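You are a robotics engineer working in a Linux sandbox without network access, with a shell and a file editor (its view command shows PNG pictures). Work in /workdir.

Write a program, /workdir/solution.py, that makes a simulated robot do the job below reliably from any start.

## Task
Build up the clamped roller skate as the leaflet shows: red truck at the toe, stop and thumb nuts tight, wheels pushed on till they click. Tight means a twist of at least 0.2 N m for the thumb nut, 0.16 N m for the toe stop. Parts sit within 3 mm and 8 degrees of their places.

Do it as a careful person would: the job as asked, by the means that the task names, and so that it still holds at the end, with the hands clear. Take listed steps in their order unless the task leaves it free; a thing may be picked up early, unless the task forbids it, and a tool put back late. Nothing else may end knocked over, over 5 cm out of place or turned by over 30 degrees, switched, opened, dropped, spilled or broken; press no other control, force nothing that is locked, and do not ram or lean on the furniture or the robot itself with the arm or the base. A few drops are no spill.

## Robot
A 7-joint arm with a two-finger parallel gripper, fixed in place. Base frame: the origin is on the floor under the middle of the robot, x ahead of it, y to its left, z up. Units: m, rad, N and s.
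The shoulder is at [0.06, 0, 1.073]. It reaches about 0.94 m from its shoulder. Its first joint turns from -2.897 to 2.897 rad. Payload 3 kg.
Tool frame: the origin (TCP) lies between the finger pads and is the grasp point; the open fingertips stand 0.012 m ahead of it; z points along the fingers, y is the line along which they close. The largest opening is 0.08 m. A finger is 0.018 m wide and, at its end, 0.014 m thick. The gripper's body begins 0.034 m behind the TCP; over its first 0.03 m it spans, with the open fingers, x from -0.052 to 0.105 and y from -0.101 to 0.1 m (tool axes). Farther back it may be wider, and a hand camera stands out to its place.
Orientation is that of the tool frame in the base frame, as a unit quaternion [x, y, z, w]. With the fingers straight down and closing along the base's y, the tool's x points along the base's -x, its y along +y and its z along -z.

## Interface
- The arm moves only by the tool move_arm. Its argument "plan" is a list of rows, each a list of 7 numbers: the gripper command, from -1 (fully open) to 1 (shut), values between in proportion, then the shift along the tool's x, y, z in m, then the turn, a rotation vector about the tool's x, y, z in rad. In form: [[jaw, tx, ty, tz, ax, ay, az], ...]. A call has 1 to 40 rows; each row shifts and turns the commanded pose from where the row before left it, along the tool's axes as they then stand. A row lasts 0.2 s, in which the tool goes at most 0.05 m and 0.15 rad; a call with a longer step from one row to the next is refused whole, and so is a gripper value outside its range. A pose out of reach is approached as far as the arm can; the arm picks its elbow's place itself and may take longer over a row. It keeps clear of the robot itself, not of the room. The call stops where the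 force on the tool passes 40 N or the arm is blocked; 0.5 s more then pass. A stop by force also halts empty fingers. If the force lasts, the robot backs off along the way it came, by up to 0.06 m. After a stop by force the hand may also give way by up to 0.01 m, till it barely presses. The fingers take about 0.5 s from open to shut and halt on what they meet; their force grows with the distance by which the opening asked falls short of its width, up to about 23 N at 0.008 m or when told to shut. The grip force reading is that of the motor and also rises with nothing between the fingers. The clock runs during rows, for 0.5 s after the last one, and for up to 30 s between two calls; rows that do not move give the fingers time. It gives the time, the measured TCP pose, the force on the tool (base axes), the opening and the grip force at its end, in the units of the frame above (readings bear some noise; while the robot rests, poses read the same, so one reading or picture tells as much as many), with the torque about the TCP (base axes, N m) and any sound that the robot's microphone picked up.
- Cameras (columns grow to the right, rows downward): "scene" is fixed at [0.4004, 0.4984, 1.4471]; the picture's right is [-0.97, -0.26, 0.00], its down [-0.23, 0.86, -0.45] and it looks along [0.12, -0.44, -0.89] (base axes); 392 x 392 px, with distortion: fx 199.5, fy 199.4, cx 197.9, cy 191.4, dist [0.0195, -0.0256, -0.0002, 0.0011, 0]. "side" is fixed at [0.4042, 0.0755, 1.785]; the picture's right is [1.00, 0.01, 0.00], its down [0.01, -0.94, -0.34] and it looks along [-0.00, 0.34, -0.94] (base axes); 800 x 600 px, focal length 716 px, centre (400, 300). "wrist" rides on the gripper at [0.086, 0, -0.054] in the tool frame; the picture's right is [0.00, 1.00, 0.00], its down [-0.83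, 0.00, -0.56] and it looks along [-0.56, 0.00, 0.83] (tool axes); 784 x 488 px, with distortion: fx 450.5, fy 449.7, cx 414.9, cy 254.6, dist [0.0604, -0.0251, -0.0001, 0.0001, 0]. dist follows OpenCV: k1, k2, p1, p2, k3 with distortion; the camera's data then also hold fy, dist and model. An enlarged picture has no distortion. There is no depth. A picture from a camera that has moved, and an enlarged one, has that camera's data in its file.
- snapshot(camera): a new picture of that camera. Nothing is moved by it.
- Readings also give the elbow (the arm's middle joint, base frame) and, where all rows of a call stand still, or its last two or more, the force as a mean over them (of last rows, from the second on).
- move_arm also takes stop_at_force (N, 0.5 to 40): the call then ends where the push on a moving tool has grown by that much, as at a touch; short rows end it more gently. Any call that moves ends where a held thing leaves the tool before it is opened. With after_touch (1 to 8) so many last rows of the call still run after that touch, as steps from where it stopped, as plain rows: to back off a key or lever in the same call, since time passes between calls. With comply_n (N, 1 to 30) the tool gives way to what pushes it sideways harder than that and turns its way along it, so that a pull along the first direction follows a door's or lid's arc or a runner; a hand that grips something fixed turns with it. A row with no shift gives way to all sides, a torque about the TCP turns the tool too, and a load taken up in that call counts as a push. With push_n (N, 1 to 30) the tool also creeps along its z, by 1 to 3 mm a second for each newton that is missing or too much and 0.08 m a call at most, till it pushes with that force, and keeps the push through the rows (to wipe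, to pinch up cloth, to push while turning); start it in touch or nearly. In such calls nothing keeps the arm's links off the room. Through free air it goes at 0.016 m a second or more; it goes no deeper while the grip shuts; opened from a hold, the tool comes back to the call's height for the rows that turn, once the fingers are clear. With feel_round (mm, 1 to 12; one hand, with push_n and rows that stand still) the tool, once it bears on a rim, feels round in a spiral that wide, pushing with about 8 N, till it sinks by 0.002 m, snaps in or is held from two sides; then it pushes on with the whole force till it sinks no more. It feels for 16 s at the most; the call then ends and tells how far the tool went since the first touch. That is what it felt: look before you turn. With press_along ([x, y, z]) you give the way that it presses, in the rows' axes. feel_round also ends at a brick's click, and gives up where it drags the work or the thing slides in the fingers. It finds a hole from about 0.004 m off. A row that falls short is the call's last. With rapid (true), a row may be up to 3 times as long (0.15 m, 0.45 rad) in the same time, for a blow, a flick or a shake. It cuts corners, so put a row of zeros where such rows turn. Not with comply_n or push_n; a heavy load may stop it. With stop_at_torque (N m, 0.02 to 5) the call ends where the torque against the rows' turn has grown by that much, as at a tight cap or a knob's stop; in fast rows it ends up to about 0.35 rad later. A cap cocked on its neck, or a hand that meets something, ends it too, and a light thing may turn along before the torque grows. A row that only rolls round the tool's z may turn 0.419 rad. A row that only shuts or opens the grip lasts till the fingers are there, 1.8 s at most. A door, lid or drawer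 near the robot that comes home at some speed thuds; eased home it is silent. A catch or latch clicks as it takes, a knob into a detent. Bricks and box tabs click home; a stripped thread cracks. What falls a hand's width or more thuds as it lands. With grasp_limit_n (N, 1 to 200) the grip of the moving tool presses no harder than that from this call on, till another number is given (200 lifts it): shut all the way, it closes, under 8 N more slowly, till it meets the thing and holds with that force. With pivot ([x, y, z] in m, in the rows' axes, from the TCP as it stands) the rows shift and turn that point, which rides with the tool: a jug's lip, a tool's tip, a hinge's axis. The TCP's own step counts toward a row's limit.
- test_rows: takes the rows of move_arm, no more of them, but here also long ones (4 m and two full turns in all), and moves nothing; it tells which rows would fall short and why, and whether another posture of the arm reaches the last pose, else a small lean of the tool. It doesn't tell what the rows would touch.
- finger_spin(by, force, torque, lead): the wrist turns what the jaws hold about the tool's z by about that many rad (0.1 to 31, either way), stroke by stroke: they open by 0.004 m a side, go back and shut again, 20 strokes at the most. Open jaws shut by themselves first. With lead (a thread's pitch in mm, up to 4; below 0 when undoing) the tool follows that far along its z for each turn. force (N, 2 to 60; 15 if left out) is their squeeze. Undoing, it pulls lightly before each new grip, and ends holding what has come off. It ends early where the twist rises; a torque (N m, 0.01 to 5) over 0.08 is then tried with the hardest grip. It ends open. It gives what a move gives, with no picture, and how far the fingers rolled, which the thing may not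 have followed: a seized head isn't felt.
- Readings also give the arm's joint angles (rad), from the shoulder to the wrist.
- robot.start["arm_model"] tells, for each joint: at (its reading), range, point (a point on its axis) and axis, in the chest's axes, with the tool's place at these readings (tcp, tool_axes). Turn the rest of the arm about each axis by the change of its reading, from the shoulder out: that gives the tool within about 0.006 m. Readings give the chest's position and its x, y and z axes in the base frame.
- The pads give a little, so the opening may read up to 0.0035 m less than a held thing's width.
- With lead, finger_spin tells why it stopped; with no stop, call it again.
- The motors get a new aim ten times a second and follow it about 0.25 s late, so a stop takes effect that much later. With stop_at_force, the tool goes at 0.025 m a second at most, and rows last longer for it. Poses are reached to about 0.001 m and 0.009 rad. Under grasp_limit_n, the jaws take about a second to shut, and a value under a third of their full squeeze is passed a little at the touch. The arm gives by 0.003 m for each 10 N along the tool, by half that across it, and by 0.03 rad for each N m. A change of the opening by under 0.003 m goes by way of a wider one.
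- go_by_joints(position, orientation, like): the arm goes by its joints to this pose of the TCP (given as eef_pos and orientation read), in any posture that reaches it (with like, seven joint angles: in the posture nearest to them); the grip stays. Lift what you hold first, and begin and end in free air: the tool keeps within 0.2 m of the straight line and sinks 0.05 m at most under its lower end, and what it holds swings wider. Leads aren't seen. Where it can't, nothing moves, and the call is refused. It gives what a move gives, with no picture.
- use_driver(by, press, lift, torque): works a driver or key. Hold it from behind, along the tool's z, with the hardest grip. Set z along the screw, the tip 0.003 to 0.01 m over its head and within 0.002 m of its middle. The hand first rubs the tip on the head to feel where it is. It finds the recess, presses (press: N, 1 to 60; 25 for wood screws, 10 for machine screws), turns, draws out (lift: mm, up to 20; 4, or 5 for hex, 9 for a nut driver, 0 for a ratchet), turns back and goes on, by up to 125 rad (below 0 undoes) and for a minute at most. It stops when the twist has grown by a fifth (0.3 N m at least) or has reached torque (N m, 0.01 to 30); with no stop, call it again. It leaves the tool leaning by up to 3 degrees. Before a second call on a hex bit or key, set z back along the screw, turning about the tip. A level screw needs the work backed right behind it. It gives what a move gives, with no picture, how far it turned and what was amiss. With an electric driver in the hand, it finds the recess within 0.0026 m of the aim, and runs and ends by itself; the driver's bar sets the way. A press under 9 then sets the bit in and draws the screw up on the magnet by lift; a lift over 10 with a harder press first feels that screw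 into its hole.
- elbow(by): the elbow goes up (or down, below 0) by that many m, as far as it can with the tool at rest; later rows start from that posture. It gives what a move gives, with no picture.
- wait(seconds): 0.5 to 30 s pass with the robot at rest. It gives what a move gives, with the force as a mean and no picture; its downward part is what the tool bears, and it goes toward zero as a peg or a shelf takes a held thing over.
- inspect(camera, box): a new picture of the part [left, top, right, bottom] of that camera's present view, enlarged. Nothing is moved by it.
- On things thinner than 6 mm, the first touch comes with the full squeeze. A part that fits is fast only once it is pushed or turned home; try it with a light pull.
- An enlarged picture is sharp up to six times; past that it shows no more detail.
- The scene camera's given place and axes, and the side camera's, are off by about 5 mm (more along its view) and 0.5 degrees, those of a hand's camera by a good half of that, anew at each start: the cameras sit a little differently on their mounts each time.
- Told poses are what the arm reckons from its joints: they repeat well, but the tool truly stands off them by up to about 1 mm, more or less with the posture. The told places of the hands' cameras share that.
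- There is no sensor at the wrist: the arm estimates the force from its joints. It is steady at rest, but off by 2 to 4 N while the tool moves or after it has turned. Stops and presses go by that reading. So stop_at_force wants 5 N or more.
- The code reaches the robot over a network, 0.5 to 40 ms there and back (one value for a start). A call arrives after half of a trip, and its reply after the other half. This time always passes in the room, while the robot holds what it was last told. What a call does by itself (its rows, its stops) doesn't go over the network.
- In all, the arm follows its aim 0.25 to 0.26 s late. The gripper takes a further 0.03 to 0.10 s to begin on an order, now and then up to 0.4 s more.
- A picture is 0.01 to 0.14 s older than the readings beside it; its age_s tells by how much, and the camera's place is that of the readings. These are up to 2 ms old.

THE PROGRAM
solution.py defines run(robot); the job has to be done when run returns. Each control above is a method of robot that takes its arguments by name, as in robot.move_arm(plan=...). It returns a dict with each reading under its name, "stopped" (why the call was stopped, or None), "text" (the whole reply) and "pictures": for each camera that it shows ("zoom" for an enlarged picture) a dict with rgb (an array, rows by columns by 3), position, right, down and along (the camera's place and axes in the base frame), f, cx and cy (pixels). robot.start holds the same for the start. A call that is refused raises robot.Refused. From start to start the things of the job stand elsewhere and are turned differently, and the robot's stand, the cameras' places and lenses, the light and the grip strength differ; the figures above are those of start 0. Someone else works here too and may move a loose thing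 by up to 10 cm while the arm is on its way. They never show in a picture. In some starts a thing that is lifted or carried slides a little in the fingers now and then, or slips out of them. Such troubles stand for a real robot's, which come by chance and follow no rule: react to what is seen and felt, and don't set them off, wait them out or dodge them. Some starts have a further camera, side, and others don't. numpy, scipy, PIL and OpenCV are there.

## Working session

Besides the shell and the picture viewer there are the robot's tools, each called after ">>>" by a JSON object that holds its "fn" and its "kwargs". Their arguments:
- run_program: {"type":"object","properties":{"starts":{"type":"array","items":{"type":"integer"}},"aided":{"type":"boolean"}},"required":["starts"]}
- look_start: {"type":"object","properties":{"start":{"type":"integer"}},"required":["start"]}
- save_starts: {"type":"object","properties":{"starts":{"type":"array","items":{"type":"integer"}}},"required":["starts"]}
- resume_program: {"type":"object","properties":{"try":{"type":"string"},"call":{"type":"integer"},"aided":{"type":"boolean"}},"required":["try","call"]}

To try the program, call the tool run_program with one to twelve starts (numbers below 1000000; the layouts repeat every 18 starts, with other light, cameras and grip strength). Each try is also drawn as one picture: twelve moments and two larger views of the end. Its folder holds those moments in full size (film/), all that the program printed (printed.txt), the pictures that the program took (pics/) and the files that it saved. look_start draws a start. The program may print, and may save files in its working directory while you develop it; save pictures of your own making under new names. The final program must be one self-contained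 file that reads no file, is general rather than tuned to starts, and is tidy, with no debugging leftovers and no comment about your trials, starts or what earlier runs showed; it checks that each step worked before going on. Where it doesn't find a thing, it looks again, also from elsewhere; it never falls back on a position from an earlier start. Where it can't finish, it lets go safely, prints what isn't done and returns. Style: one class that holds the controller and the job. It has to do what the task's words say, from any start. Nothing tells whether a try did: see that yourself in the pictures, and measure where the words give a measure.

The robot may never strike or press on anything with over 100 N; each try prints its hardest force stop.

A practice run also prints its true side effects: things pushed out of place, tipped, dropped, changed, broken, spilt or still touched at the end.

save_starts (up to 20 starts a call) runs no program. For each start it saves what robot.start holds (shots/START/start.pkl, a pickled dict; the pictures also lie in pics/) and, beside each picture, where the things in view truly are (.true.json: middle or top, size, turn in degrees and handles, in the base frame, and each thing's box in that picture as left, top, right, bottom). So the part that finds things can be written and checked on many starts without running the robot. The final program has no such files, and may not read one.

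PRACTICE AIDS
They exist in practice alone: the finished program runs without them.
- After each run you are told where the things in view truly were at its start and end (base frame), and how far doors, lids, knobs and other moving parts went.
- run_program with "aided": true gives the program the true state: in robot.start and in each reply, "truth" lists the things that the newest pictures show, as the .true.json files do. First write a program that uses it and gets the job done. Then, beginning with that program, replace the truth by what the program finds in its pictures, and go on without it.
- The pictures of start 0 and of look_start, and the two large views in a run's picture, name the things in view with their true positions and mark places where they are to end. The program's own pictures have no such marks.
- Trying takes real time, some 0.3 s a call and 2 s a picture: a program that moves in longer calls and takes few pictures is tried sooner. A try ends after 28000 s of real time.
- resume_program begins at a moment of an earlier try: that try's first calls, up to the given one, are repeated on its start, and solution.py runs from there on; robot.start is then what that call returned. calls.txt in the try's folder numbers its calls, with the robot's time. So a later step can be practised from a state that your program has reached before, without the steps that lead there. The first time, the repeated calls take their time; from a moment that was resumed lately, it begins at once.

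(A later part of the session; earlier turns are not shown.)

```bash
cd /workdir; ls; ls dev src runs; wc -l src/*.py; cat src/1_geometry.py src/2_models.py
```

```text
dev
pics
runs
shots
solution.py
src
start0
dev:
3_vision_old.py
ba.py
col.pkl
core.py
e1.py
furn.pkl
furn.py
gather.py
gather2.py
h.py
lib0.py
lib1.py
m1.pkl
m1.py
m2.pkl
m2.py
m3.py
m4.py
meas.py
mont.py
par.sh
probe.py
probe2.py
ptest.py
recal.py
slog.py
surv.py
surv0.pkl
surv1.pkl
surv10.pkl
surv11.pkl
surv12.pkl
surv13.pkl
surv14.pkl
surv15.pkl
surv16.pkl
surv17.pkl
surv2.pkl
surv3.pkl
surv4.pkl
surv5.pkl
surv6.pkl
surv7.pkl
surv8.pkl
surv9.pkl
t1.py
t10.py
t11.py
t12.py
t13.py
t14.py
t15.py
t2.py
t3.py
t4.py
t5.py
t6.py
t7.py
t8.py
t9.py
truth.pkl
truthfit.py
zfit.py
zlog.py
zshow.py

runs:
002_start2
003_start2
004_start0
006_start2
007_start0
008_start0
009_start0
009_start1
009_start2
010_start0
011_start1801
011_start1802
011_start1803
011_start1804
011_start1805
011_start1806
011_start1807
011_start1808
011_start1809
012_start1810
012_start1811
012_start1812
012_start1813
012_start1814
012_start1815
012_start1816
012_start1817
013_start0
014_start0
014_start1813
015_start0

src:
1_geometry.py
2_models.py
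3_vision.py
4_arm.py
5_plan.py
6_job.py
  194 src/1_geometry.py
   94 src/2_models.py
  388 src/3_vision.py
   39 src/4_arm.py
  254 src/5_plan.py
  106 src/6_job.py
 1075 total
"""Builds up the clamped roller skate in the leaflet's order.

Things are found by fitting edge models of them to pictures of the wrist camera, which is first
calibrated on the skate and the fingers. Grips and paths are chosen with a clearance model of the
hand. Each part is measured again in the fingers before it is set down, and looked at afterwards.
"""
import heapq
import math
from functools import lru_cache
from itertools import product
from types import SimpleNamespace as Record

import cv2
import numpy as np
from scipy import fft
from scipy.spatial import ConvexHull
from scipy.spatial.transform import Rotation

MM = 0.001
DEG = np.pi / 180
X, Y, Z = np.eye(3)


# ------------------------------------------------------------------------------------------ poses

def unit(v):
    v = np.asarray(v, float)
    return v / (length(v)[..., None] + 1e-12)


def length(v):
    return np.sqrt(np.einsum('...i,...i', v, v))


def cross(a, b):
    return a[..., [1, 2, 0]] * b[..., [2, 0, 1]] - a[..., [2, 0, 1]] * b[..., [1, 2, 0]]


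def angle(a, b):
    return np.arccos(np.clip(unit(a) @ unit(b), -1, 1))


def pose(place=(0, 0, 0), rotvec=(0, 0, 0)):
    turn = math.hypot(*rotvec)
    x, y, z = (float(part) / (turn or 1) for part in rotvec)
    c, s, k = math.cos(turn), math.sin(turn), 1 - math.cos(turn)
    return np.array([[c + k * x * x, k * x * y - s * z, k * x * z + s * y, place[0]],
                     [k * x * y + s * z, c + k * y * y, k * y * z - s * x, place[1]],
                     [k * x * z - s * y, k * y * z + s * x, c + k * z * z, place[2]], [0, 0, 0, 1]])


def turned(rotvec):
    return pose(rotvec=rotvec)


def frame(place, z, x=X):
    """The pose whose z is as given and whose x is as near to the given one as it can be."""
    z = unit(z)
    y = unit(np.cross(z, x if length(np.cross(z, x)) > 1e-3 else np.roll(x, 1)))
    T = pose(place)
    T[:3, :3] = np.column_stack([np.cross(y, z), y, z])
    return T


def inv(T):
    B = np.eye(4)
    B[:3, :3], B[:3, 3] = T[:3, :3].T, -T[:3, :3].T @ T[:3, 3]
    return B


def apply(T, points):
    return np.asarray(points) @ T[:3, :3].T + T[:3, 3]


def rotvec_of(T):
    return Rotation.from_matrix(T[:3, :3]).as_rotvec()


def heading(yaw):
    return np.array([np.cos(yaw), np.sin(yaw), 0.0])


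def hand_down(place, yaw):
    """The tool pose with the fingers straight down and the camera looking toward yaw."""
    return frame(place, -Z, -heading(yaw))


# ----------------------------------------------------------------------------------------- shapes

def circle(r, z, at=(0, 0), n=32):
    a = np.arange(n) * 2 * np.pi / n
    return np.column_stack([at[0] + r * np.cos(a), at[1] + r * np.sin(a), np.full(n, z)]) * MM


def lathe(profile, at=(0, 0), n=32):
    return np.vstack([circle(r, z, at, n) for r, z in profile])


def block(xs, ys, zs):
    return np.array(list(product(xs, ys, zs))) * MM


def prism(outline, *heights):
    return np.array([(x, y, z) for z in heights for x, y in outline]) * MM


def mirrored(half):
    return half + [(x, -y) for x, y in half[::-1] if y]


def loop(points):
    return np.stack([points, np.roll(points, 1, 0)], 1)


def along_lines(lines, step):
    """Evenly spaced points on straight lines, with the lines' directions."""
    run = lines[:, 1] - lines[:, 0]
    size = length(run)
    total = np.cumsum(size)
    s = np.arange(step / 2, total[-1], step)
    k = np.searchsorted(total, s)
    return lines[k, 1] - run[k] * ((total[k] - s) / size[k])[:, None], unit(run)[k]


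def make_piece(points):
    """A convex piece: its corners, its faces' planes, and its edges with the faces beside them."""
    hull = ConvexHull(points)
    ends, faces = [], []
    for f, (corners, others) in enumerate(zip(hull.simplices, hull.neighbors)):
        for k, g in enumerate(others):
            if f < g and hull.equations[f, :3] @ hull.equations[g, :3] < 0.99999:
                ends.append(points[np.delete(corners, k)])
                faces.append(hull.equations[[f, g]])
    faces, centre = np.array(faces), (points.min(0) + points.max(0)) / 2
    return Record(corners=points[hull.vertices], triangles=points[hull.simplices], ends=np.array(ends),
                  planes=np.unique(hull.equations.round(6), axis=0), faces=faces, centre=centre,
                  sharp=(faces[:, 0, :3] * faces[:, 1, :3]).sum(1) < 0.8, radius=length(points - centre).max())


def skin_of(pieces, step):
    """Points all over the pieces' faces, about step apart."""
    points = []
    for a, b, c in np.vstack([p.triangles for p in pieces]):
        n = int(max(length(b - a), length(c - a), length(c - b)) / step * 1.3) + 1
        i, j = np.nonzero(np.add.outer(np.arange(n + 1), np.arange(n + 1)) <= n)
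        points.append(a + np.outer(i / n, b - a) + np.outer(j / n, c - a))
    points = np.vstack([p.corners for p in pieces] + points)
    return points[np.unique(np.round(points / step), axis=0, return_index=True)[1]]


def make_shape(pieces, marks=(), grain=2 * MM, step=3 * MM):
    """A union of convex pieces. marks are lines on its faces, each set with the face's normal.
    grain spaces the points on its edges, step those on its skin."""
    pieces = [make_piece(p) for p in pieces]
    corners = np.vstack([p.corners for p in pieces])
    centre = (corners.min(0) + corners.max(0)) / 2
    return Record(pieces=pieces, marks=marks, corners=corners, centre=centre, grain=grain,
                  radius=length(corners - centre).max(), skin=skin_of(pieces, step))


def hides(shape, T, points, eye):
    """Which of the points the shape, standing at T, hides from the eye."""
    back = inv(T)
    points, eye = apply(back, points), apply(back, eye)
    rays, hidden = unit(points - eye), np.zeros(len(points), bool)
    for piece in shape.pieces:
        middle = piece.centre - eye
        near = ~hidden & (middle @ middle - (rays @ middle) ** 2 < piece.radius ** 2)
        if near.any():
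            a = points[near] @ piece.planes[:, :3].T + piece.planes[:, 3] + 0.15 * MM
            b = piece.planes[:, :3] @ eye + piece.planes[:, 3] + 0.15 * MM
            t = a / np.where(a == b, 1e-12, a - b)
            hidden[near] = np.where(b <= a, t, 0).max(1).clip(0) < np.where(b > a, t, 1).min(1).clip(None, 1)
    return hidden


def may_hide(shape, T, points, eye):
    """Whether the shape at T comes near the lines of sight to the points."""
    rays, skin = unit(points - eye), apply(T, shape.skin[::1 + len(shape.skin) // 400]) - eye
    middle = unit(rays.mean(0))
    return ((unit(skin) @ middle > (rays @ middle).min()) & (length(skin) < length(points - eye).max())).any()


def contour(shape, eye):
    """Points and directions of the edges that show from the eye, all in the shape's frame."""
    lines = [m for m, normal in shape.marks if unit(eye - m[0, 0]) @ normal > 0.15]
    for piece in shape.pieces:
        front = piece.faces[..., :3] @ eye + piece.faces[..., 3] > 0
        lines.append(piece.ends[(front[:, 0] != front[:, 1]) | (piece.sharp & front[:, 0])])
    points, runs = along_lines(np.vstack(lines), shape.grain)
    seen = ~hides(shape, np.eye(4), points, eye)
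    return points[seen], runs[seen]


# ------------------------------------------------------------------------- the things (sizes in mm)

# The skate's frame lies on its plate midway between the kingpins, with x toward the toe.
KINGPIN, CUP, BOSS = 47, 87, 122
PIN_TOP, BOSS_TOP, TABLE = 60.8, 19.3, -130.2
PLATE_HEIGHT = 0.868
PLATE = mirrored([(-107.5, 12), (-105.5, 18), (-101.5, 22), (-95.5, 23.6), (90, 27.4), (128, 14), (134, 9), (137, 0)])
SOLE = [(-134, 0), (-131, 15), (-120, 28), (-100, 34), (-60, 38), (-20, 41), (20, 47), (50, 50), (70, 48.5), (90, 43),
        (108, 33), (122, 21), (134, 4), (135, -10), (131, -23), (120, -36), (100, -47), (65, -51.5), (20, -47),
        (-15, -39), (-45, -36.5), (-75, -37), (-100, -35), (-120, -28), (-131, -15)]
SKATE = make_shape(
    [lathe(profile, (end * x, 0)) for end in (1, -1) for x, profile in (
        (KINGPIN, [(16, 0), (13.5, 10.3)]), (KINGPIN, [(4, 10.3), (4, PIN_TOP - 1.2), (3, PIN_TOP)]),
        (CUP, [(9.5, 0), (9.5, 16.3)]))]
    + [lathe([(12.5, 0), (12, BOSS_TOP)], (BOSS, 0)), prism(PLATE, 0, -5)],
    [(loop(circle(r, z, (x, 0))), Z) for r, z, x in ((6.1, 16.3, CUP), (6.1, 16.3, -CUP), (5.7, BOSS_TOP, BOSS))])
OUTLINE = np.vstack([loop(prism(PLATE, 0)), loop(prism(SOLE, 0))])
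BOOT = make_shape([np.vstack([prism(SOLE, -3, -14), prism(np.multiply(SOLE, (0.97, 0.96)), -40),
                              block((-120, 45), (-38, 38), [-64]), block((-110, -20), (-28, 28), [-92])]),
                   lathe([(20, TABLE), (20, -80)], (-75, 0), 12), lathe([(19, TABLE), (19, -50)], (85, 0), 12)])
BASE = make_shape([block((-130, 130), (-65, 65), (TABLE, TABLE + 8))]
                  + [lathe([(7, TABLE + 8), (7, TABLE + 12)], at, 6) for at in product((-111, 111), (-50, 50))])

# A parts board's frame lies on the middle of its top, with the wheels' rails toward -x.
BOARD = make_shape(
    [block((-165, 165), (-85, 85), (-8, 0)), lathe([(12, 0), (12, 20)], (85, 0), 16)]
    + [block((x - 3, x + 3), (-75, 75), (0, 4)) for x in (-140, -102)]
    + [block((106, 118), (y - 5, y + 5), (0, 30)) for y in (-26, 26)]
    + [lathe([(7, 0), (7, 10)], (25, 0), 12)], grain=4 * MM)
BOARD_OUTLINE = np.vstack([loop(prism([(-x, -y), (x, -y), (x, y), (-x, y)], 0)) + X * at * MM
                           for x, y, at in ((165, 85, 0), (3, 75, -140), (3, 75, -102))])
STOP_HOLDER = make_shape([lathe([(11, 0), (11, 18)], (25, -55), 12)])

# The leaflet's frame lies on the table under the middle of its front edge.
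LEAFLET = make_shape([np.vstack([block((0, 3), (-210, 210), [3]), block((151, 154), (-210, 210), [263])])],
                     grain=5 * MM, step=7 * MM)


def rims(radius, bottom, top):
    return [(loop(circle(radius, bottom)), -Z), (loop(circle(radius, top)), Z)]


def hanger(profile):
    return lathe(profile, n=24)[:, [0, 2, 1]] + np.array([27, 0, 18]) * MM


# A part's frame lies on its hole or stem, at the end that goes on first, and it goes on along -z.
WASHER = make_shape([lathe([(12.9, 0), (12.9, 4)])], rims(4.5, 0, 4))
BARREL = make_shape([lathe([(12, 0), (12, 12)])], rims(4.5, 0, 12))
CONE = make_shape([lathe([(12, 0), (9.85, 12)])], rims(4.5, 0, 12))
NUT = make_shape([lathe([(9, 0), (9, 4)]), lathe([(13.2, 4), (13.2, 16)])], rims(4.3, 0, 16))
STOP = make_shape([lathe([(3, 0), (4, 1), (4, 12)], n=16), lathe(
    [(16.6, 12), (18.5, 12.9), (19.8, 14.5), (20, 16), (20, 31), (19.1, 32.9), (17.2, 34)])],
    rims(18.5, 12.9, 33.25), grain=3 * MM)
WHEEL = make_shape([lathe([(17, 0), (27.2, 1), (28, 3.4), (28, 26.6), (27.2, 29), (17, 30)], n=40)],
                   rims(17, 0, 30) + rims(11, 0, 30) + rims(5.6, 0, 30)[:1], grain=3 * MM)
RING = [lathe([(13.5, 0), (13.5, 7)])]
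PIVOT = [block((10, 44), (-8.75, 8.75), (0, 7)), lathe([(2.5, -20), (3.6, -19), (3.6, 0)], (40, 0), 16)]
HANGER = [hanger([(6.15, -40), (7.8, -20), (8.15, 0), (7.8, 20), (6.15, 40)]),
          hanger([(3, -61), (4, -60), (4, 60), (3, 61)]), block((22.8, 31.2), (-13.9, 13.9), (0, 18))]
TRUCK = make_shape(RING + PIVOT + HANGER, rims(4.9, 0, 7), grain=3 * MM)

# In the order in which they are sought. band is the stretch of the axis along which the pads hold a
# part, width its width there, and sure the score above which a fit of it needs no rival.
KINDS = {name: Record(name=name, shape=shape, colour=colour, count=count, sure=sure,
                      band=np.multiply(band, MM), width=width * MM)
         for name, shape, colour, count, sure, band, width in (
             ('wheel', WHEEL, 'orange', 4, 0.5, (3, 27), 56),
             ('toe stop', STOP, 'teal', 1, 0.5, (15, 32), 40),
             ('red truck', TRUCK, 'red', 1, 0.42, (0, 7), 27),
             ('blue cushion', BARREL, 'blue', 2, 0.5, (0, 12), 24),
             ('yellow cushion', CONE, 'yellow', 2, 0.5, (0, 8), 24),
             ('thumb nut', NUT, 'black', 2, 0.5, (4, 16), 26.4),
             ('silver truck', TRUCK, 'metal', 1, 0.42, (0, 7), 27),
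             ('washer', WASHER, 'metal', 4, 0.55, (0, 4), 25.8))}

# One finger in the tool's frame, with its pad's face at y = 0.
FINGER = make_shape([block((-8.7, 8.7), (-0.5, 14), (-6, 12)),
                     np.vstack([block((-8.7, 8.7), (1, 14), [-6]), block((-10.5, 10.5), (1, 26), (-20, -36))])])
# The rest of the hand: its body, the plug on it, the flange, the last link, the camera and its stalk.
HAND = make_shape([np.vstack([block((-19, 19), (-96, 96), [-33.7]), block((-19.5, 19.5), (-101, 101), (-40, -102))]),
                   block((-53, -19), (-17, 17), (-46.5, -85)), lathe([(33, -88), (33, -104)], n=8),
                   np.vstack([lathe([(47, -104), (52, -165)], n=10), block((-25, 25), [90], (-115, -165))]),
                   apply(pose(np.array([86, 0, -54]) * MM, -Y * 34 * DEG), block((-13, 13), (-13, 13), (0.5, -30))),
                   np.vstack([block([20], (-10, 10), (-88, -104)), block([85], (-10, 10), (-62, -84))])], step=10 * MM)
# Where the dark pads end on the side toward the camera, with the hand wide open.
PAD_LINES = np.array([line for side in (1, -1) for line in (
    [(8.5, side * 49.3, -4), (8.5, side * 49.3, 7)], [(8.5, side * 41, 9.58), (8.5, side * 48, 9.78)])]) * MM
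PAD_EDGES = Record(pieces=[], marks=[(PAD_LINES, X)], grain=0.7 * MM)


def fingers(tool, gap):
    return [(FINGER, tool @ turned(Z * half_turn) @ pose(Y * gap / 2)) for half_turn in (0, np.pi)]
```

```bash
cd /workdir; cat src/3_vision.py
```

```text
# --------------------------------------------------------------------------------------- pictures

def make_view(picture, correction, tool, gap):
    """An undistorted picture with the pose of its camera, as told and as corrected."""
    K = np.array([[picture['f'], 0, picture['cx'] - 0.5],
                  [0, picture.get('fy', picture['f']), picture['cy'] - 0.5], [0, 0, 1]])
    rgb, border = np.ascontiguousarray(picture['rgb'], np.uint8), 3
    if picture.get('dist') is not None:
        maps = cv2.initUndistortRectifyMap(K, np.array(picture['dist'], float), None, K, rgb.shape[1::-1], cv2.CV_32FC1)
        rgb, border = cv2.remap(rgb, *maps, cv2.INTER_CUBIC, borderMode=cv2.BORDER_REPLICATE), 12
    told = frame(picture['position'], picture['along'], picture['right'])
    return Record(focal=K.diagonal()[:2], middle=K[:2, 2], size=np.array(rgb.shape[1::-1]), rgb=rgb, blurs={},
                  border=border, told=told, T=told @ correction, tool=tool, screens=fingers(tool, gap))


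def project(view, points):
    c = (np.asarray(points) - view.T[:3, 3]) @ view.T[:3, :3]
    return c[..., :2] / np.maximum(c[..., 2:], 1e-3) * view.focal + view.middle


def inside(view, uv):
    return ((uv > view.border) & (uv < view.size - 1 - view.border)).all(-1)


def sample(image, uv):
    uv = uv.astype(np.float32)
    return cv2.remap(image, uv[..., 0], uv[..., 1], cv2.INTER_LINEAR, borderMode=cv2.BORDER_REPLICATE)


def blur(image, sigma):
    return cv2.GaussianBlur(image.astype(np.float32), (0, 0), sigma)


def split_colours(rgb):
    """Brightness, red against blue, and green against both."""
    r, g, b = np.moveaxis(rgb, -1, 0)
    return (r + g + b) / 3, (r - b) / (r + g + b + 40), (2 * g - r - b) / (r + g + b + 40)


def tones(view, level=0):
    """The picture that edges are sought in, each level blurred twice as much as the one before."""
    if level not in view.blurs:
        light, warm, green = split_colours(blur(view.rgb, 0.9 * 2 ** level))
        view.blurs[level] = np.dstack([0.3 * np.sqrt(light + 4), 3 * warm, 2 * green])
    return view.blurs[level]


def silhouette(view, things):
    """Where the things, as (shape, pose), cover the picture."""
    mask = np.zeros(view.size[::-1], np.uint8)
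    for shape, T in things:
        for piece in shape.pieces:
            points = apply(T, piece.corners if piece.radius < 0.1 else shape.skin)
            points = points[apply(inv(view.T), points)[:, 2] > 0.02]
            if len(points):
                cv2.fillConvexPoly(mask, cv2.convexHull(np.rint(project(view, points)).astype(np.int32)), 1)
    return mask


def ramp(x, zero, one):
    return np.clip((x - zero) / (one - zero), 0, 1)


def white_balance(views):
    """The gains that bring the commonest colour, the bench's wood, to a set tone."""
    pixels = np.vstack([view.rgb[::4, ::4].reshape(-1, 3) for view in views]).astype(np.float32)
    hues = np.column_stack(split_colours(pixels)[1:])
    return np.float32([165, 128, 90]) / np.median(pixels[length(hues - np.median(hues, 0)) < 0.03], 0)


def likeness(view, colour, gains):
    """How much each pixel looks like the colour, from 0 to 1."""
    light, warm, green = split_colours(blur(view.rgb, max(0.9, view.focal[0] / 1200)) * gains)
    if colour == 'blue':
        return ramp(warm, 0.02, -0.06) * ramp(green, 0, -0.04)
    if colour == 'teal':
        return ramp(warm, 0.04, -0.04) * ramp(green, 0.03, 0.07)
    if colour == 'yellow':
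        return ramp(warm, 0.12, 0.2) * ramp(green, 0.03, 0.07)
    if colour == 'orange':
        return ramp(warm, 0.25, 0.32) * ramp(green, -0.06, -0.1) * ramp(green + 0.6 * warm, -0.03, 0.03)
    if colour == 'red':
        return ramp(green, -0.08, -0.14) * ramp(green + 0.6 * warm, 0.03, -0.03)
    plain = ramp(abs(green), 0.06, 0.03) * ramp(warm, -0.06, -0.02)
    if colour == 'black':
        return plain * ramp(light + 300 * warm, 125, 95) * ramp(warm, 0.24, 0.18)
    grey = plain * ramp(warm + light / 4000, 0.21, 0.14) * ramp(light, 35, 60) * ramp(green, -0.03, -0.012)
    return np.maximum(grey, ramp(view.rgb.min(2).astype(np.float32), 215, 235))


# ---------------------------------------------------------------------------------- fitting shapes

def find_edges(view, uv, normal, reach):
    """How far along each normal the likeliest step in the picture lies (px), and how high it is."""
    level = int(np.clip(np.log2(reach / 4), 0, 3))
    s, gap = np.linspace(-1, 1, 21) * reach, 1.2 * 2 ** level
    line, across = uv[:, None] + normal[:, None] * s[:, None], normal[:, None] * gap
    image = tones(view, level)
    g = length(sample(image, line + across) - sample(image, line - across))
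    peak = (g[:, 1:-1] >= g[:, :-2]) & (g[:, 1:-1] >= g[:, 2:])
    k = np.argmax(peak * np.sqrt(g[:, 1:-1]) * np.exp(-0.7 * (s[1:-1] / reach) ** 2), 1) + 1
    i = np.arange(len(uv))
    a, b, c = g[i, k - 1], g[i, k], g[i, k + 1]
    fine = np.clip(0.5 * (a - c) / np.minimum(a - 2 * b + c, -1e-6), -0.5, 0.5)
    return s[k] + fine * (s[1] - s[0]), b * peak[i, k - 1]


def edge_errors(shape, T, view, reach, screens):
    """The offsets (m) of the picture's edges from those of the shape at T, and their derivatives
    by a shift and turn of the shape and of the camera, each in its own frame."""
    eye = view.T[:3, 3]
    local, runs = contour(shape, apply(inv(T), eye))
    points = apply(T, local)
    uv = project(view, points)
    seen = inside(view, uv)
    for other, at in screens:
        if seen.any():
            seen[seen] = ~hides(other, at, points[seen], eye)
    if seen.sum() < 5:
        return None
    local, runs, points, uv = local[seen], runs[seen], points[seen], uv[seen]
    normal = unit(project(view, points + runs @ T[:3, :3].T * 1e-4) - uv)[:, ::-1] * [1, -1]
    c = apply(inv(view.T), points)
    scale = view.focal[0] / c[:, 2]
    reach_px = max(2.5, reach * scale.mean())
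    offset, height = find_edges(view, uv, normal, reach_px)
    slope = np.column_stack([normal, -(normal * c[:, :2]).sum(1) / c[:, 2]])
    own = slope @ view.T[:3, :3].T @ T[:3, :3]
    strength, spread = ramp(height, 0.04, 0.22), 0.7 if reach > 2.5 * MM else 0.4
    return Record(offset=offset / scale, weight=strength / (1 + (offset / (spread * reach_px)) ** 2) ** 2,
                  by_shape=np.hstack([own, cross(local, own)]), by_camera=-np.hstack([slope, cross(c, slope)]),
                  support=strength * np.exp(-(offset / max(1.0, 0.3 * reach_px)) ** 2))


def guess(T, shifts, turns, axes=np.eye(4), about=(0, 0, 0)):
    """A pose to start a fit from, with how far it may be off along (mm) and round (degrees) the axes."""
    own, sway = T[:3, :3].T @ axes[:3, :3], np.zeros((6, 6))
    sway[:3, :3], sway[3:, 3:] = own * np.multiply(shifts, MM), own * np.multiply(turns, DEG)
    sway[:3, 3:] = np.cross(about, sway[3:, 3:].T).T
    return Record(T=T, sway=sway, moved=np.zeros(6), score=0.0, merit=0.0)


def fit_step(shape, fit, views, reach, screens):
    """Scores a fit by the edges that the pictures bear out, and moves it toward them within its sway."""
    normal, pull, support = np.eye(6), -fit.moved, [np.zeros(5)]
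    for view, hiding in zip(views, screens):
        e = edge_errors(shape, fit.T, view, reach, hiding)
        if e:
            J = e.by_shape @ fit.sway
            weight = e.weight / (2 * (0.2 * MM + reach / 6) ** 2)
            normal, pull = normal + J.T @ (J * weight[:, None]), pull + J.T @ (weight * e.offset)
            support.append(e.support)
    change, support = np.linalg.solve(normal, pull), np.concatenate(support)
    step = fit.sway @ change
    fit.T, fit.moved = fit.T @ pose(step[:3], step[3:]), fit.moved + change
    fit.score, fit.merit = support.mean(), (support - 0.25).sum()


def colour_inside(shape, T, view, mask):
    """The mask's sum over the shape's silhouette and the silhouette's known area, in square mm."""
    corners = [np.rint(project(view, apply(T, piece.corners))).clip(-2000, 2000).astype(np.int32) for piece in shape.pieces]
    low, high = np.vstack(corners).min(0).clip(0), np.vstack(corners).max(0).clip(0) + 1
    part = mask[low[1]:high[1], low[0]:high[0]]
    if not part.size:
        return np.zeros(2)
    cover = np.zeros(part.shape, np.uint8)
    for uv in corners:
        cv2.fillConvexPoly(cover, cv2.convexHull(uv - low), 1)
    values = part[(cover > 0) & np.isfinite(part)]
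    return np.array([values.sum(), len(values)]) * (length(T[:3, 3] - view.T[:3, 3]) / view.focal[0] / MM) ** 2


def best_fit(shape, fits, views, reaches, screens=(), masks=()):
    """Fits every guess with ever shorter reaches (mm), dropping the worse half after each.
    With masks of the shape's colour, covering that colour counts too."""
    around = apply(fits[0].T, shape.centre) + block(*[(-1, 0, 1)] * 3) / MM * (shape.radius + 10 * MM)
    screens = [[s for s in [*view.screens, *screens] if may_hide(*s, around, view.T[:3, 3])] for view in views]
    for n, reach in enumerate(reaches):
        for fit in fits:
            fit_step(shape, fit, views, reach * MM, screens)
            if n and masks:
                total, area = sum(colour_inside(shape, fit.T, view, mask) for view, mask in zip(views, masks))
                fit.colour = total / (area + 1)
                fit.merit += (total - 0.4 * area) / (4 * shape.grain / MM)
        fits = sorted(fits, key=lambda fit: -fit.merit)[:max(3, len(fits) // 2) if n else None]
    return fits[0]


def search_flat(views, lines, where, half, yaws, cell):
    """The poses near where at which a level outline matches the views best, best first."""
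    n = fft.next_fast_len(int(2 * (half + length(lines).max()) / cell))
    ticks = (np.arange(2 * n) - n + 0.5) * cell / 2
    grid = apply(where, np.stack([*np.meshgrid(ticks, ticks), np.zeros((2 * n, 2 * n))], -1))
    field = np.zeros((n, n), np.complex64)
    for view in views:
        uv = project(view, grid)
        down, right = np.gradient(sample(tones(view), uv), axis=(0, 1))
        edge = ((right + 1j * down) ** 2).sum(-1) * inside(view, uv)
        edge /= abs(edge) + 0.003
        field += cv2.resize(blur(np.dstack([edge.real, edge.imag]), 1.5), (n, n), interpolation=cv2.INTER_AREA) @ [1, 1j]
    spectrum, (points, runs) = fft.fft2(field), along_lines(lines, cell / 2)
    points, runs = points[:, :2] @ [1, 1j], runs[:, :2] @ [1, 1j]
    spots = ticks[::2] + cell / 4
    best, best_yaw = np.full((n, n), -1.0), np.zeros((n, n))
    for yaw in yaws:
        at, kernel = points * np.exp(1j * yaw) / cell, np.zeros((n, n), np.complex64)
        np.add.at(kernel, (np.rint(at.imag).astype(int), np.rint(at.real).astype(int)), -(runs * np.exp(1j * yaw)) ** 2)
        score = fft.ifft2(spectrum * fft.fft2(kernel).conj()).real / len(points) / len(views)
        best_yaw[score > best] = yaw
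        best = np.maximum(best, score)
    best[np.maximum.outer(abs(spots), abs(spots)) > half] = -1
    return [where @ pose([spots[c], spots[r], 0], Z * best_yaw[r, c]) for r, c in peaks(best, 5, -1)]


def peaks(field, apart, least):
    """The rows and columns of the field's local maxima above least, highest first."""
    rows, cols = np.nonzero((field == cv2.dilate(field, np.ones((apart, apart)))) & (field > least))
    return [(rows[k], cols[k]) for k in np.argsort(-field[rows, cols])[:40]]


def shift_by_pads(view):
    """The shift of the camera that best puts dark inside the pads' edges and light outside."""
    points, runs = along_lines(PAD_LINES, 1.5 * MM)
    outward = np.where(abs(runs[:, 2:]) > 0.5, np.sign(points[:, 1:2]) * Y, Z) * 0.4 * MM
    shifts = block(np.arange(-9, 9, 0.6), np.arange(-9, 9, 0.6), np.arange(-14, 14.5))
    light, score = tones(view)[..., 0].copy(), 0
    for side in (1, -1):
        c = apply(inv(view.told) @ view.tool, points + side * outward) - shifts[:, None]
        score = score + side * sample(light, c[..., :2] / c[..., 2:] * view.focal + view.middle)
    return shifts[np.argmax(np.sqrt(score.clip(0)).sum(1))]


def calibrate(views, skate, correction):
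    """Fits the skate's pose and the correction of the camera's pose to the views, and returns both."""
    error = np.r_[correction[:3, 3], rotvec_of(correction)]
    prior = np.diag((0.3 * MM / np.array([1, 1, 1, 1e-5, 1e-5, 1, 0.005, 0.005, 0.005, 0.006, 0.006, 0.006])) ** 2)
    for reach in np.array([3, 3, 2, 2, 1.5, 1, 1, 0.7, 0.7]) * MM:
        normal, pull = prior.copy(), -prior @ np.r_[np.zeros(6), error]
        for view in views:
            view.T = view.told @ pose(error[:3], error[3:])
            for e, moves in ((edge_errors(SKATE, skate, view, reach, view.screens), 1),
                             (edge_errors(PAD_EDGES, view.tool, view, reach / 2, []), 0)):
                if e:
                    J = np.hstack([e.by_shape * moves, e.by_camera])
                    normal += 0.05 * J.T @ (J * e.weight[:, None])
                    pull += 0.05 * J.T @ (e.weight * e.offset)
        change = np.linalg.solve(normal, pull)
        skate, error = skate @ pose(change[:3], Z * change[5]), error + change[6:]
    return skate, pose(error[:3], error[3:])


# ------------------------------------------------------------------------------ finding loose parts

def mask_of(kind, view, gains, screens):
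    """Where the picture has the part's colour. It is NaN over the screens."""
    mask = likeness(view, kind.colour, gains)
    mask[cv2.dilate(silhouette(view, [*view.screens, *screens]), np.ones((5, 5))) > 0] = np.nan
    return mask


def spots_of(views, masks, plane, radius):
    """Places on the plane where most pictures show a patch of about that radius in their masks."""
    cell = 3
    grid = apply(plane, block(np.arange(-210, 330, cell), np.arange(-540, 540, cell), [0])).reshape(180, -1, 3)
    votes, count = 0, 1
    for view, mask in zip(views, masks):
        uv = project(view, grid)
        flat = np.where(inside(view, uv), sample(mask, uv), np.nan)
        votes, count = votes + np.nan_to_num(flat), count + ~np.isnan(flat)
    share, sigma = votes / count * (count > 2), radius / MM / cell / 2
    field = blur(share, sigma) - 0.8 * blur(share, 3 * sigma)
    return [grid[k] for k in peaks(field, int(3 * sigma) | 1, max(0.04, field.max() / 4))]


def outlines_of(shape):
    """Evenly spread directions, and 64 points on the shape's edges as they show from each."""
    if not hasattr(shape, 'outlines'):
        k = np.arange(150)
        rise = 1 - (2 * k + 1) / len(k)
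        ways = np.column_stack([np.sqrt(1 - rise ** 2) * np.cos(2.4 * k), np.sqrt(1 - rise ** 2) * np.sin(2.4 * k), rise])
        edges = [np.hstack(contour(shape, shape.centre + 0.3 * way)) for way in ways]
        edges = np.float32([e[np.linspace(0, len(e) - 1, 64).astype(int)] for e in edges])
        shape.outlines = ways, edges[..., :3] - np.float32(shape.centre), edges[..., 3:]
    return shape.outlines


def patch_of(view, mask, centre, half):
    """A square round centre as the view shows it, at two pixels to the millimetre. Gives its pose,
    its distance, and side by side the edges that run in each of six directions and the mask."""
    T = frame(centre, centre - view.T[:3, 3], view.T[:3, 0])
    ticks = np.arange(-half, half, 0.5 * MM)
    uv = project(view, apply(T, np.stack([*np.meshgrid(ticks, ticks), np.zeros((len(ticks),) * 2)], -1)))
    far, known = length(centre - view.T[:3, 3]), inside(view, uv)
    down, right = np.gradient(sample(tones(view, int(view.focal[0] * MM / far > 4)), uv), axis=(0, 1))
    edge = ((right + 1j * down) ** 2).sum(-1) * known
    edge /= abs(edge) + 0.003
    layers = [(-2 * (edge * np.exp(-1j * k * np.pi / 3)).real - abs(edge)).clip(0) for k in range(6)]
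    return T, far, np.hstack([*layers, np.nan_to_num(np.where(known, sample(mask, uv), np.nan), nan=0.3)])


def rough_poses(shape, centre, views, masks, floor, spread):
    """Poses near centre that suit the views' edges and masks, found by many random climbs."""
    dice, (ways, edges, runs) = np.random.default_rng(0), outlines_of(shape)
    half, many = shape.radius + 3 * spread, 3 if shape is TRUCK else 1
    skin = np.float32(dice.permutation(shape.skin[abs(shape.skin[:, 1]) < 40 * MM])[:32] - shape.centre)
    patches = [patch_of(view, mask, centre, half) for view, mask in zip(views, masks)]
    places, turns = dice.normal(0, spread, (2000 * many, 3)), Rotation.random(2000 * many, dice)
    for keep, size in zip((160, 130, 110, 90, 70, 60, 50, 40, 30, 20, 14, 8), np.geomspace(3, 0.7, 12)):
        R = turns.as_matrix().astype(np.float32)
        score = -30 * (floor - centre[2] - places[:, 2] - (R[:, 2] @ skin.T).min(1)).clip(0)
        for T, far, layers in patches:
            own, side = R.transpose(0, 2, 1) @ np.float32(T[:3, :3]), len(layers)
            k = np.argmin(own[..., 2] @ ways.T, 1)
            c = np.concatenate([edges[k] @ own, skin @ own], 1) + np.float32(places @ T[:3, :3])[:, None]
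            uv = ((c[..., :2] / (1 + c[..., 2:] / np.float32(far)) + np.float32(half)) * 2000).clip(0, side - 1)
            x, y = np.moveaxis(runs[k] @ own[..., :2], -1, 0)
            uv[:, :64, 0] += np.rint(np.arctan2(y, x) * (6 / np.pi)).astype(int) % 6 * side
            uv[:, 64:, 0] += 6 * side
            seen = sample(blur(layers, 1.6 * size), uv)
            score += (np.tanh(seen[:, :64] * (1 + 1.5 * size)).mean(1) + 0.7 * seen[:, 64:].mean(1)) / len(views)
        score = score.reshape(-1, 10)
        best = (np.arange(len(score)) * 10 + score.argmax(1))[np.argsort(-score.max(1))[:keep * many]].repeat(10)
        jolt = dice.normal(0, size * MM, (len(best), 6)) * (np.arange(len(best)) % 10 > 0)[:, None]
        places = places[best] + 0.6 * jolt[:, :3]
        turns = Rotation.from_rotvec(jolt[:, 3:] / min(shape.radius * 0.7, 20 * MM)) * turns[best]
    return [pose(centre + place, turn) @ pose(-shape.centre) for place, turn in zip(places[::10], turns.as_rotvec()[::10])]


def fit_part(kind, centre, views, masks, screens, floor, known=()):
    """The best pose of a part near centre, trying the known poses and those turned over too."""
    shape = kind.shape
    poses = rough_poses(shape, centre, views, masks, floor, 2 * MM + shape.radius / 10)
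    poses += [*known, *(T @ pose(Z * kind.band.sum(), Y * np.pi) for T in poses[:2])]
    poses = [T for T in poses if apply(T, shape.corners)[:, 2].min() > floor - 6 * MM] or poses
    return best_fit(shape, [guess(T, 4, 12, about=shape.centre) for T in poses], views,
                    [2.5, 2.5, 2, 2, 1.5, 1.5, 1.2, 1.2], screens, masks)


def middle_of(part):
    return apply(part.T, part.kind.shape.centre)


def find_parts(kind, count, views, masks, screens, floor, known, spots):
    """Up to count parts of a kind, sought first in the known poses and then at the spots."""
    shape, parts = kind.shape, []
    for T, centre in [(T, apply(T, shape.centre)) for T in known] + [(None, spot) for spot in spots]:
        sure = [middle_of(part) for part in parts if part.score > kind.sure]
        if len(sure) >= count:
            break
        showing = [(view, mask) for view, mask in zip(views, masks) if inside(view, project(view, centre))
                   and np.isfinite(sample(mask, project(view, centre)[None, None]))]
        if len(showing) < 2 or any(length(centre - other) < shape.radius for other in sure):
            continue
        near, own = zip(*sorted(showing, key=lambda pair: length(pair[0].T[:3, 3] - centre))[:3])
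        fit = (fit_part(kind, centre, near, own, screens, floor) if T is None else
               best_fit(shape, [guess(T, 1.5, 2)], near, [3, 2, 1.5, 1.2], screens, own))
        part = Record(kind=kind, T=fit.T, score=fit.score)
        twins = [other for other in parts if length(middle_of(other) - middle_of(part)) < shape.radius]
        if fit.score > 0.2 and fit.colour > 0.4 and all(other.score < fit.score for other in twins):
            parts = [other for other in parts if not any(other is twin for twin in twins)] + [part]
    return sorted(parts, key=lambda part: -part.score)[:count]


def find_furniture(views, skate):
    """The poses of the left and the right parts board and of the leaflet."""
    screens, found = [(BOOT, skate), (SKATE, skate)], []
    for side in (1, -1):
        where = skate @ pose(np.array([0, side * 205, TABLE + 8]) * MM)
        poses = search_flat(views, BOARD_OUTLINE, where, 0.08, np.arange(-30, 31, 1.5) * DEG, 2.5 * MM)
        found.append(best_fit(BOARD, [guess(T, (5, 5, 0.3), (0, 0, 2)) for T in poses[:3]], views, [5, 3, 2, 2], screens))
    where = skate @ pose(np.array([230, 0, TABLE + 3]) * MM)
    poses = search_flat(views, block([0], (-210, 210), [0])[None], where, 0.1, np.arange(-20, 21) * DEG, 2.5 * MM)
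    fits = [guess(T @ pose([0, y * MM, -3 * MM]), (5, 20, 0.5), (0, 0, 2)) for T in poses[:3] for y in range(-60, 61, 20)]
    return [*found, best_fit(LEAFLET, fits, views, [15, 10, 6, 4, 3, 2], screens)]


def homes_of(shape, boards):
    """The poses in which the boards hold parts of that shape."""
    homes = []
    for board, inward in zip(boards, (-1, 1)):
        if shape is WASHER:
            homes += [board @ pose(place) for place in block([25], (0, 55 * inward), [10])]
        if shape is WHEEL:
            homes += [board @ frame(place + Y * inward * 15 * MM, -inward * Y) for place in block([-121], (-40, 40), [28])]
        if shape is TRUCK:
            homes += [board @ pose(np.array([85, 0, 20]) * MM)]
    return homes
```

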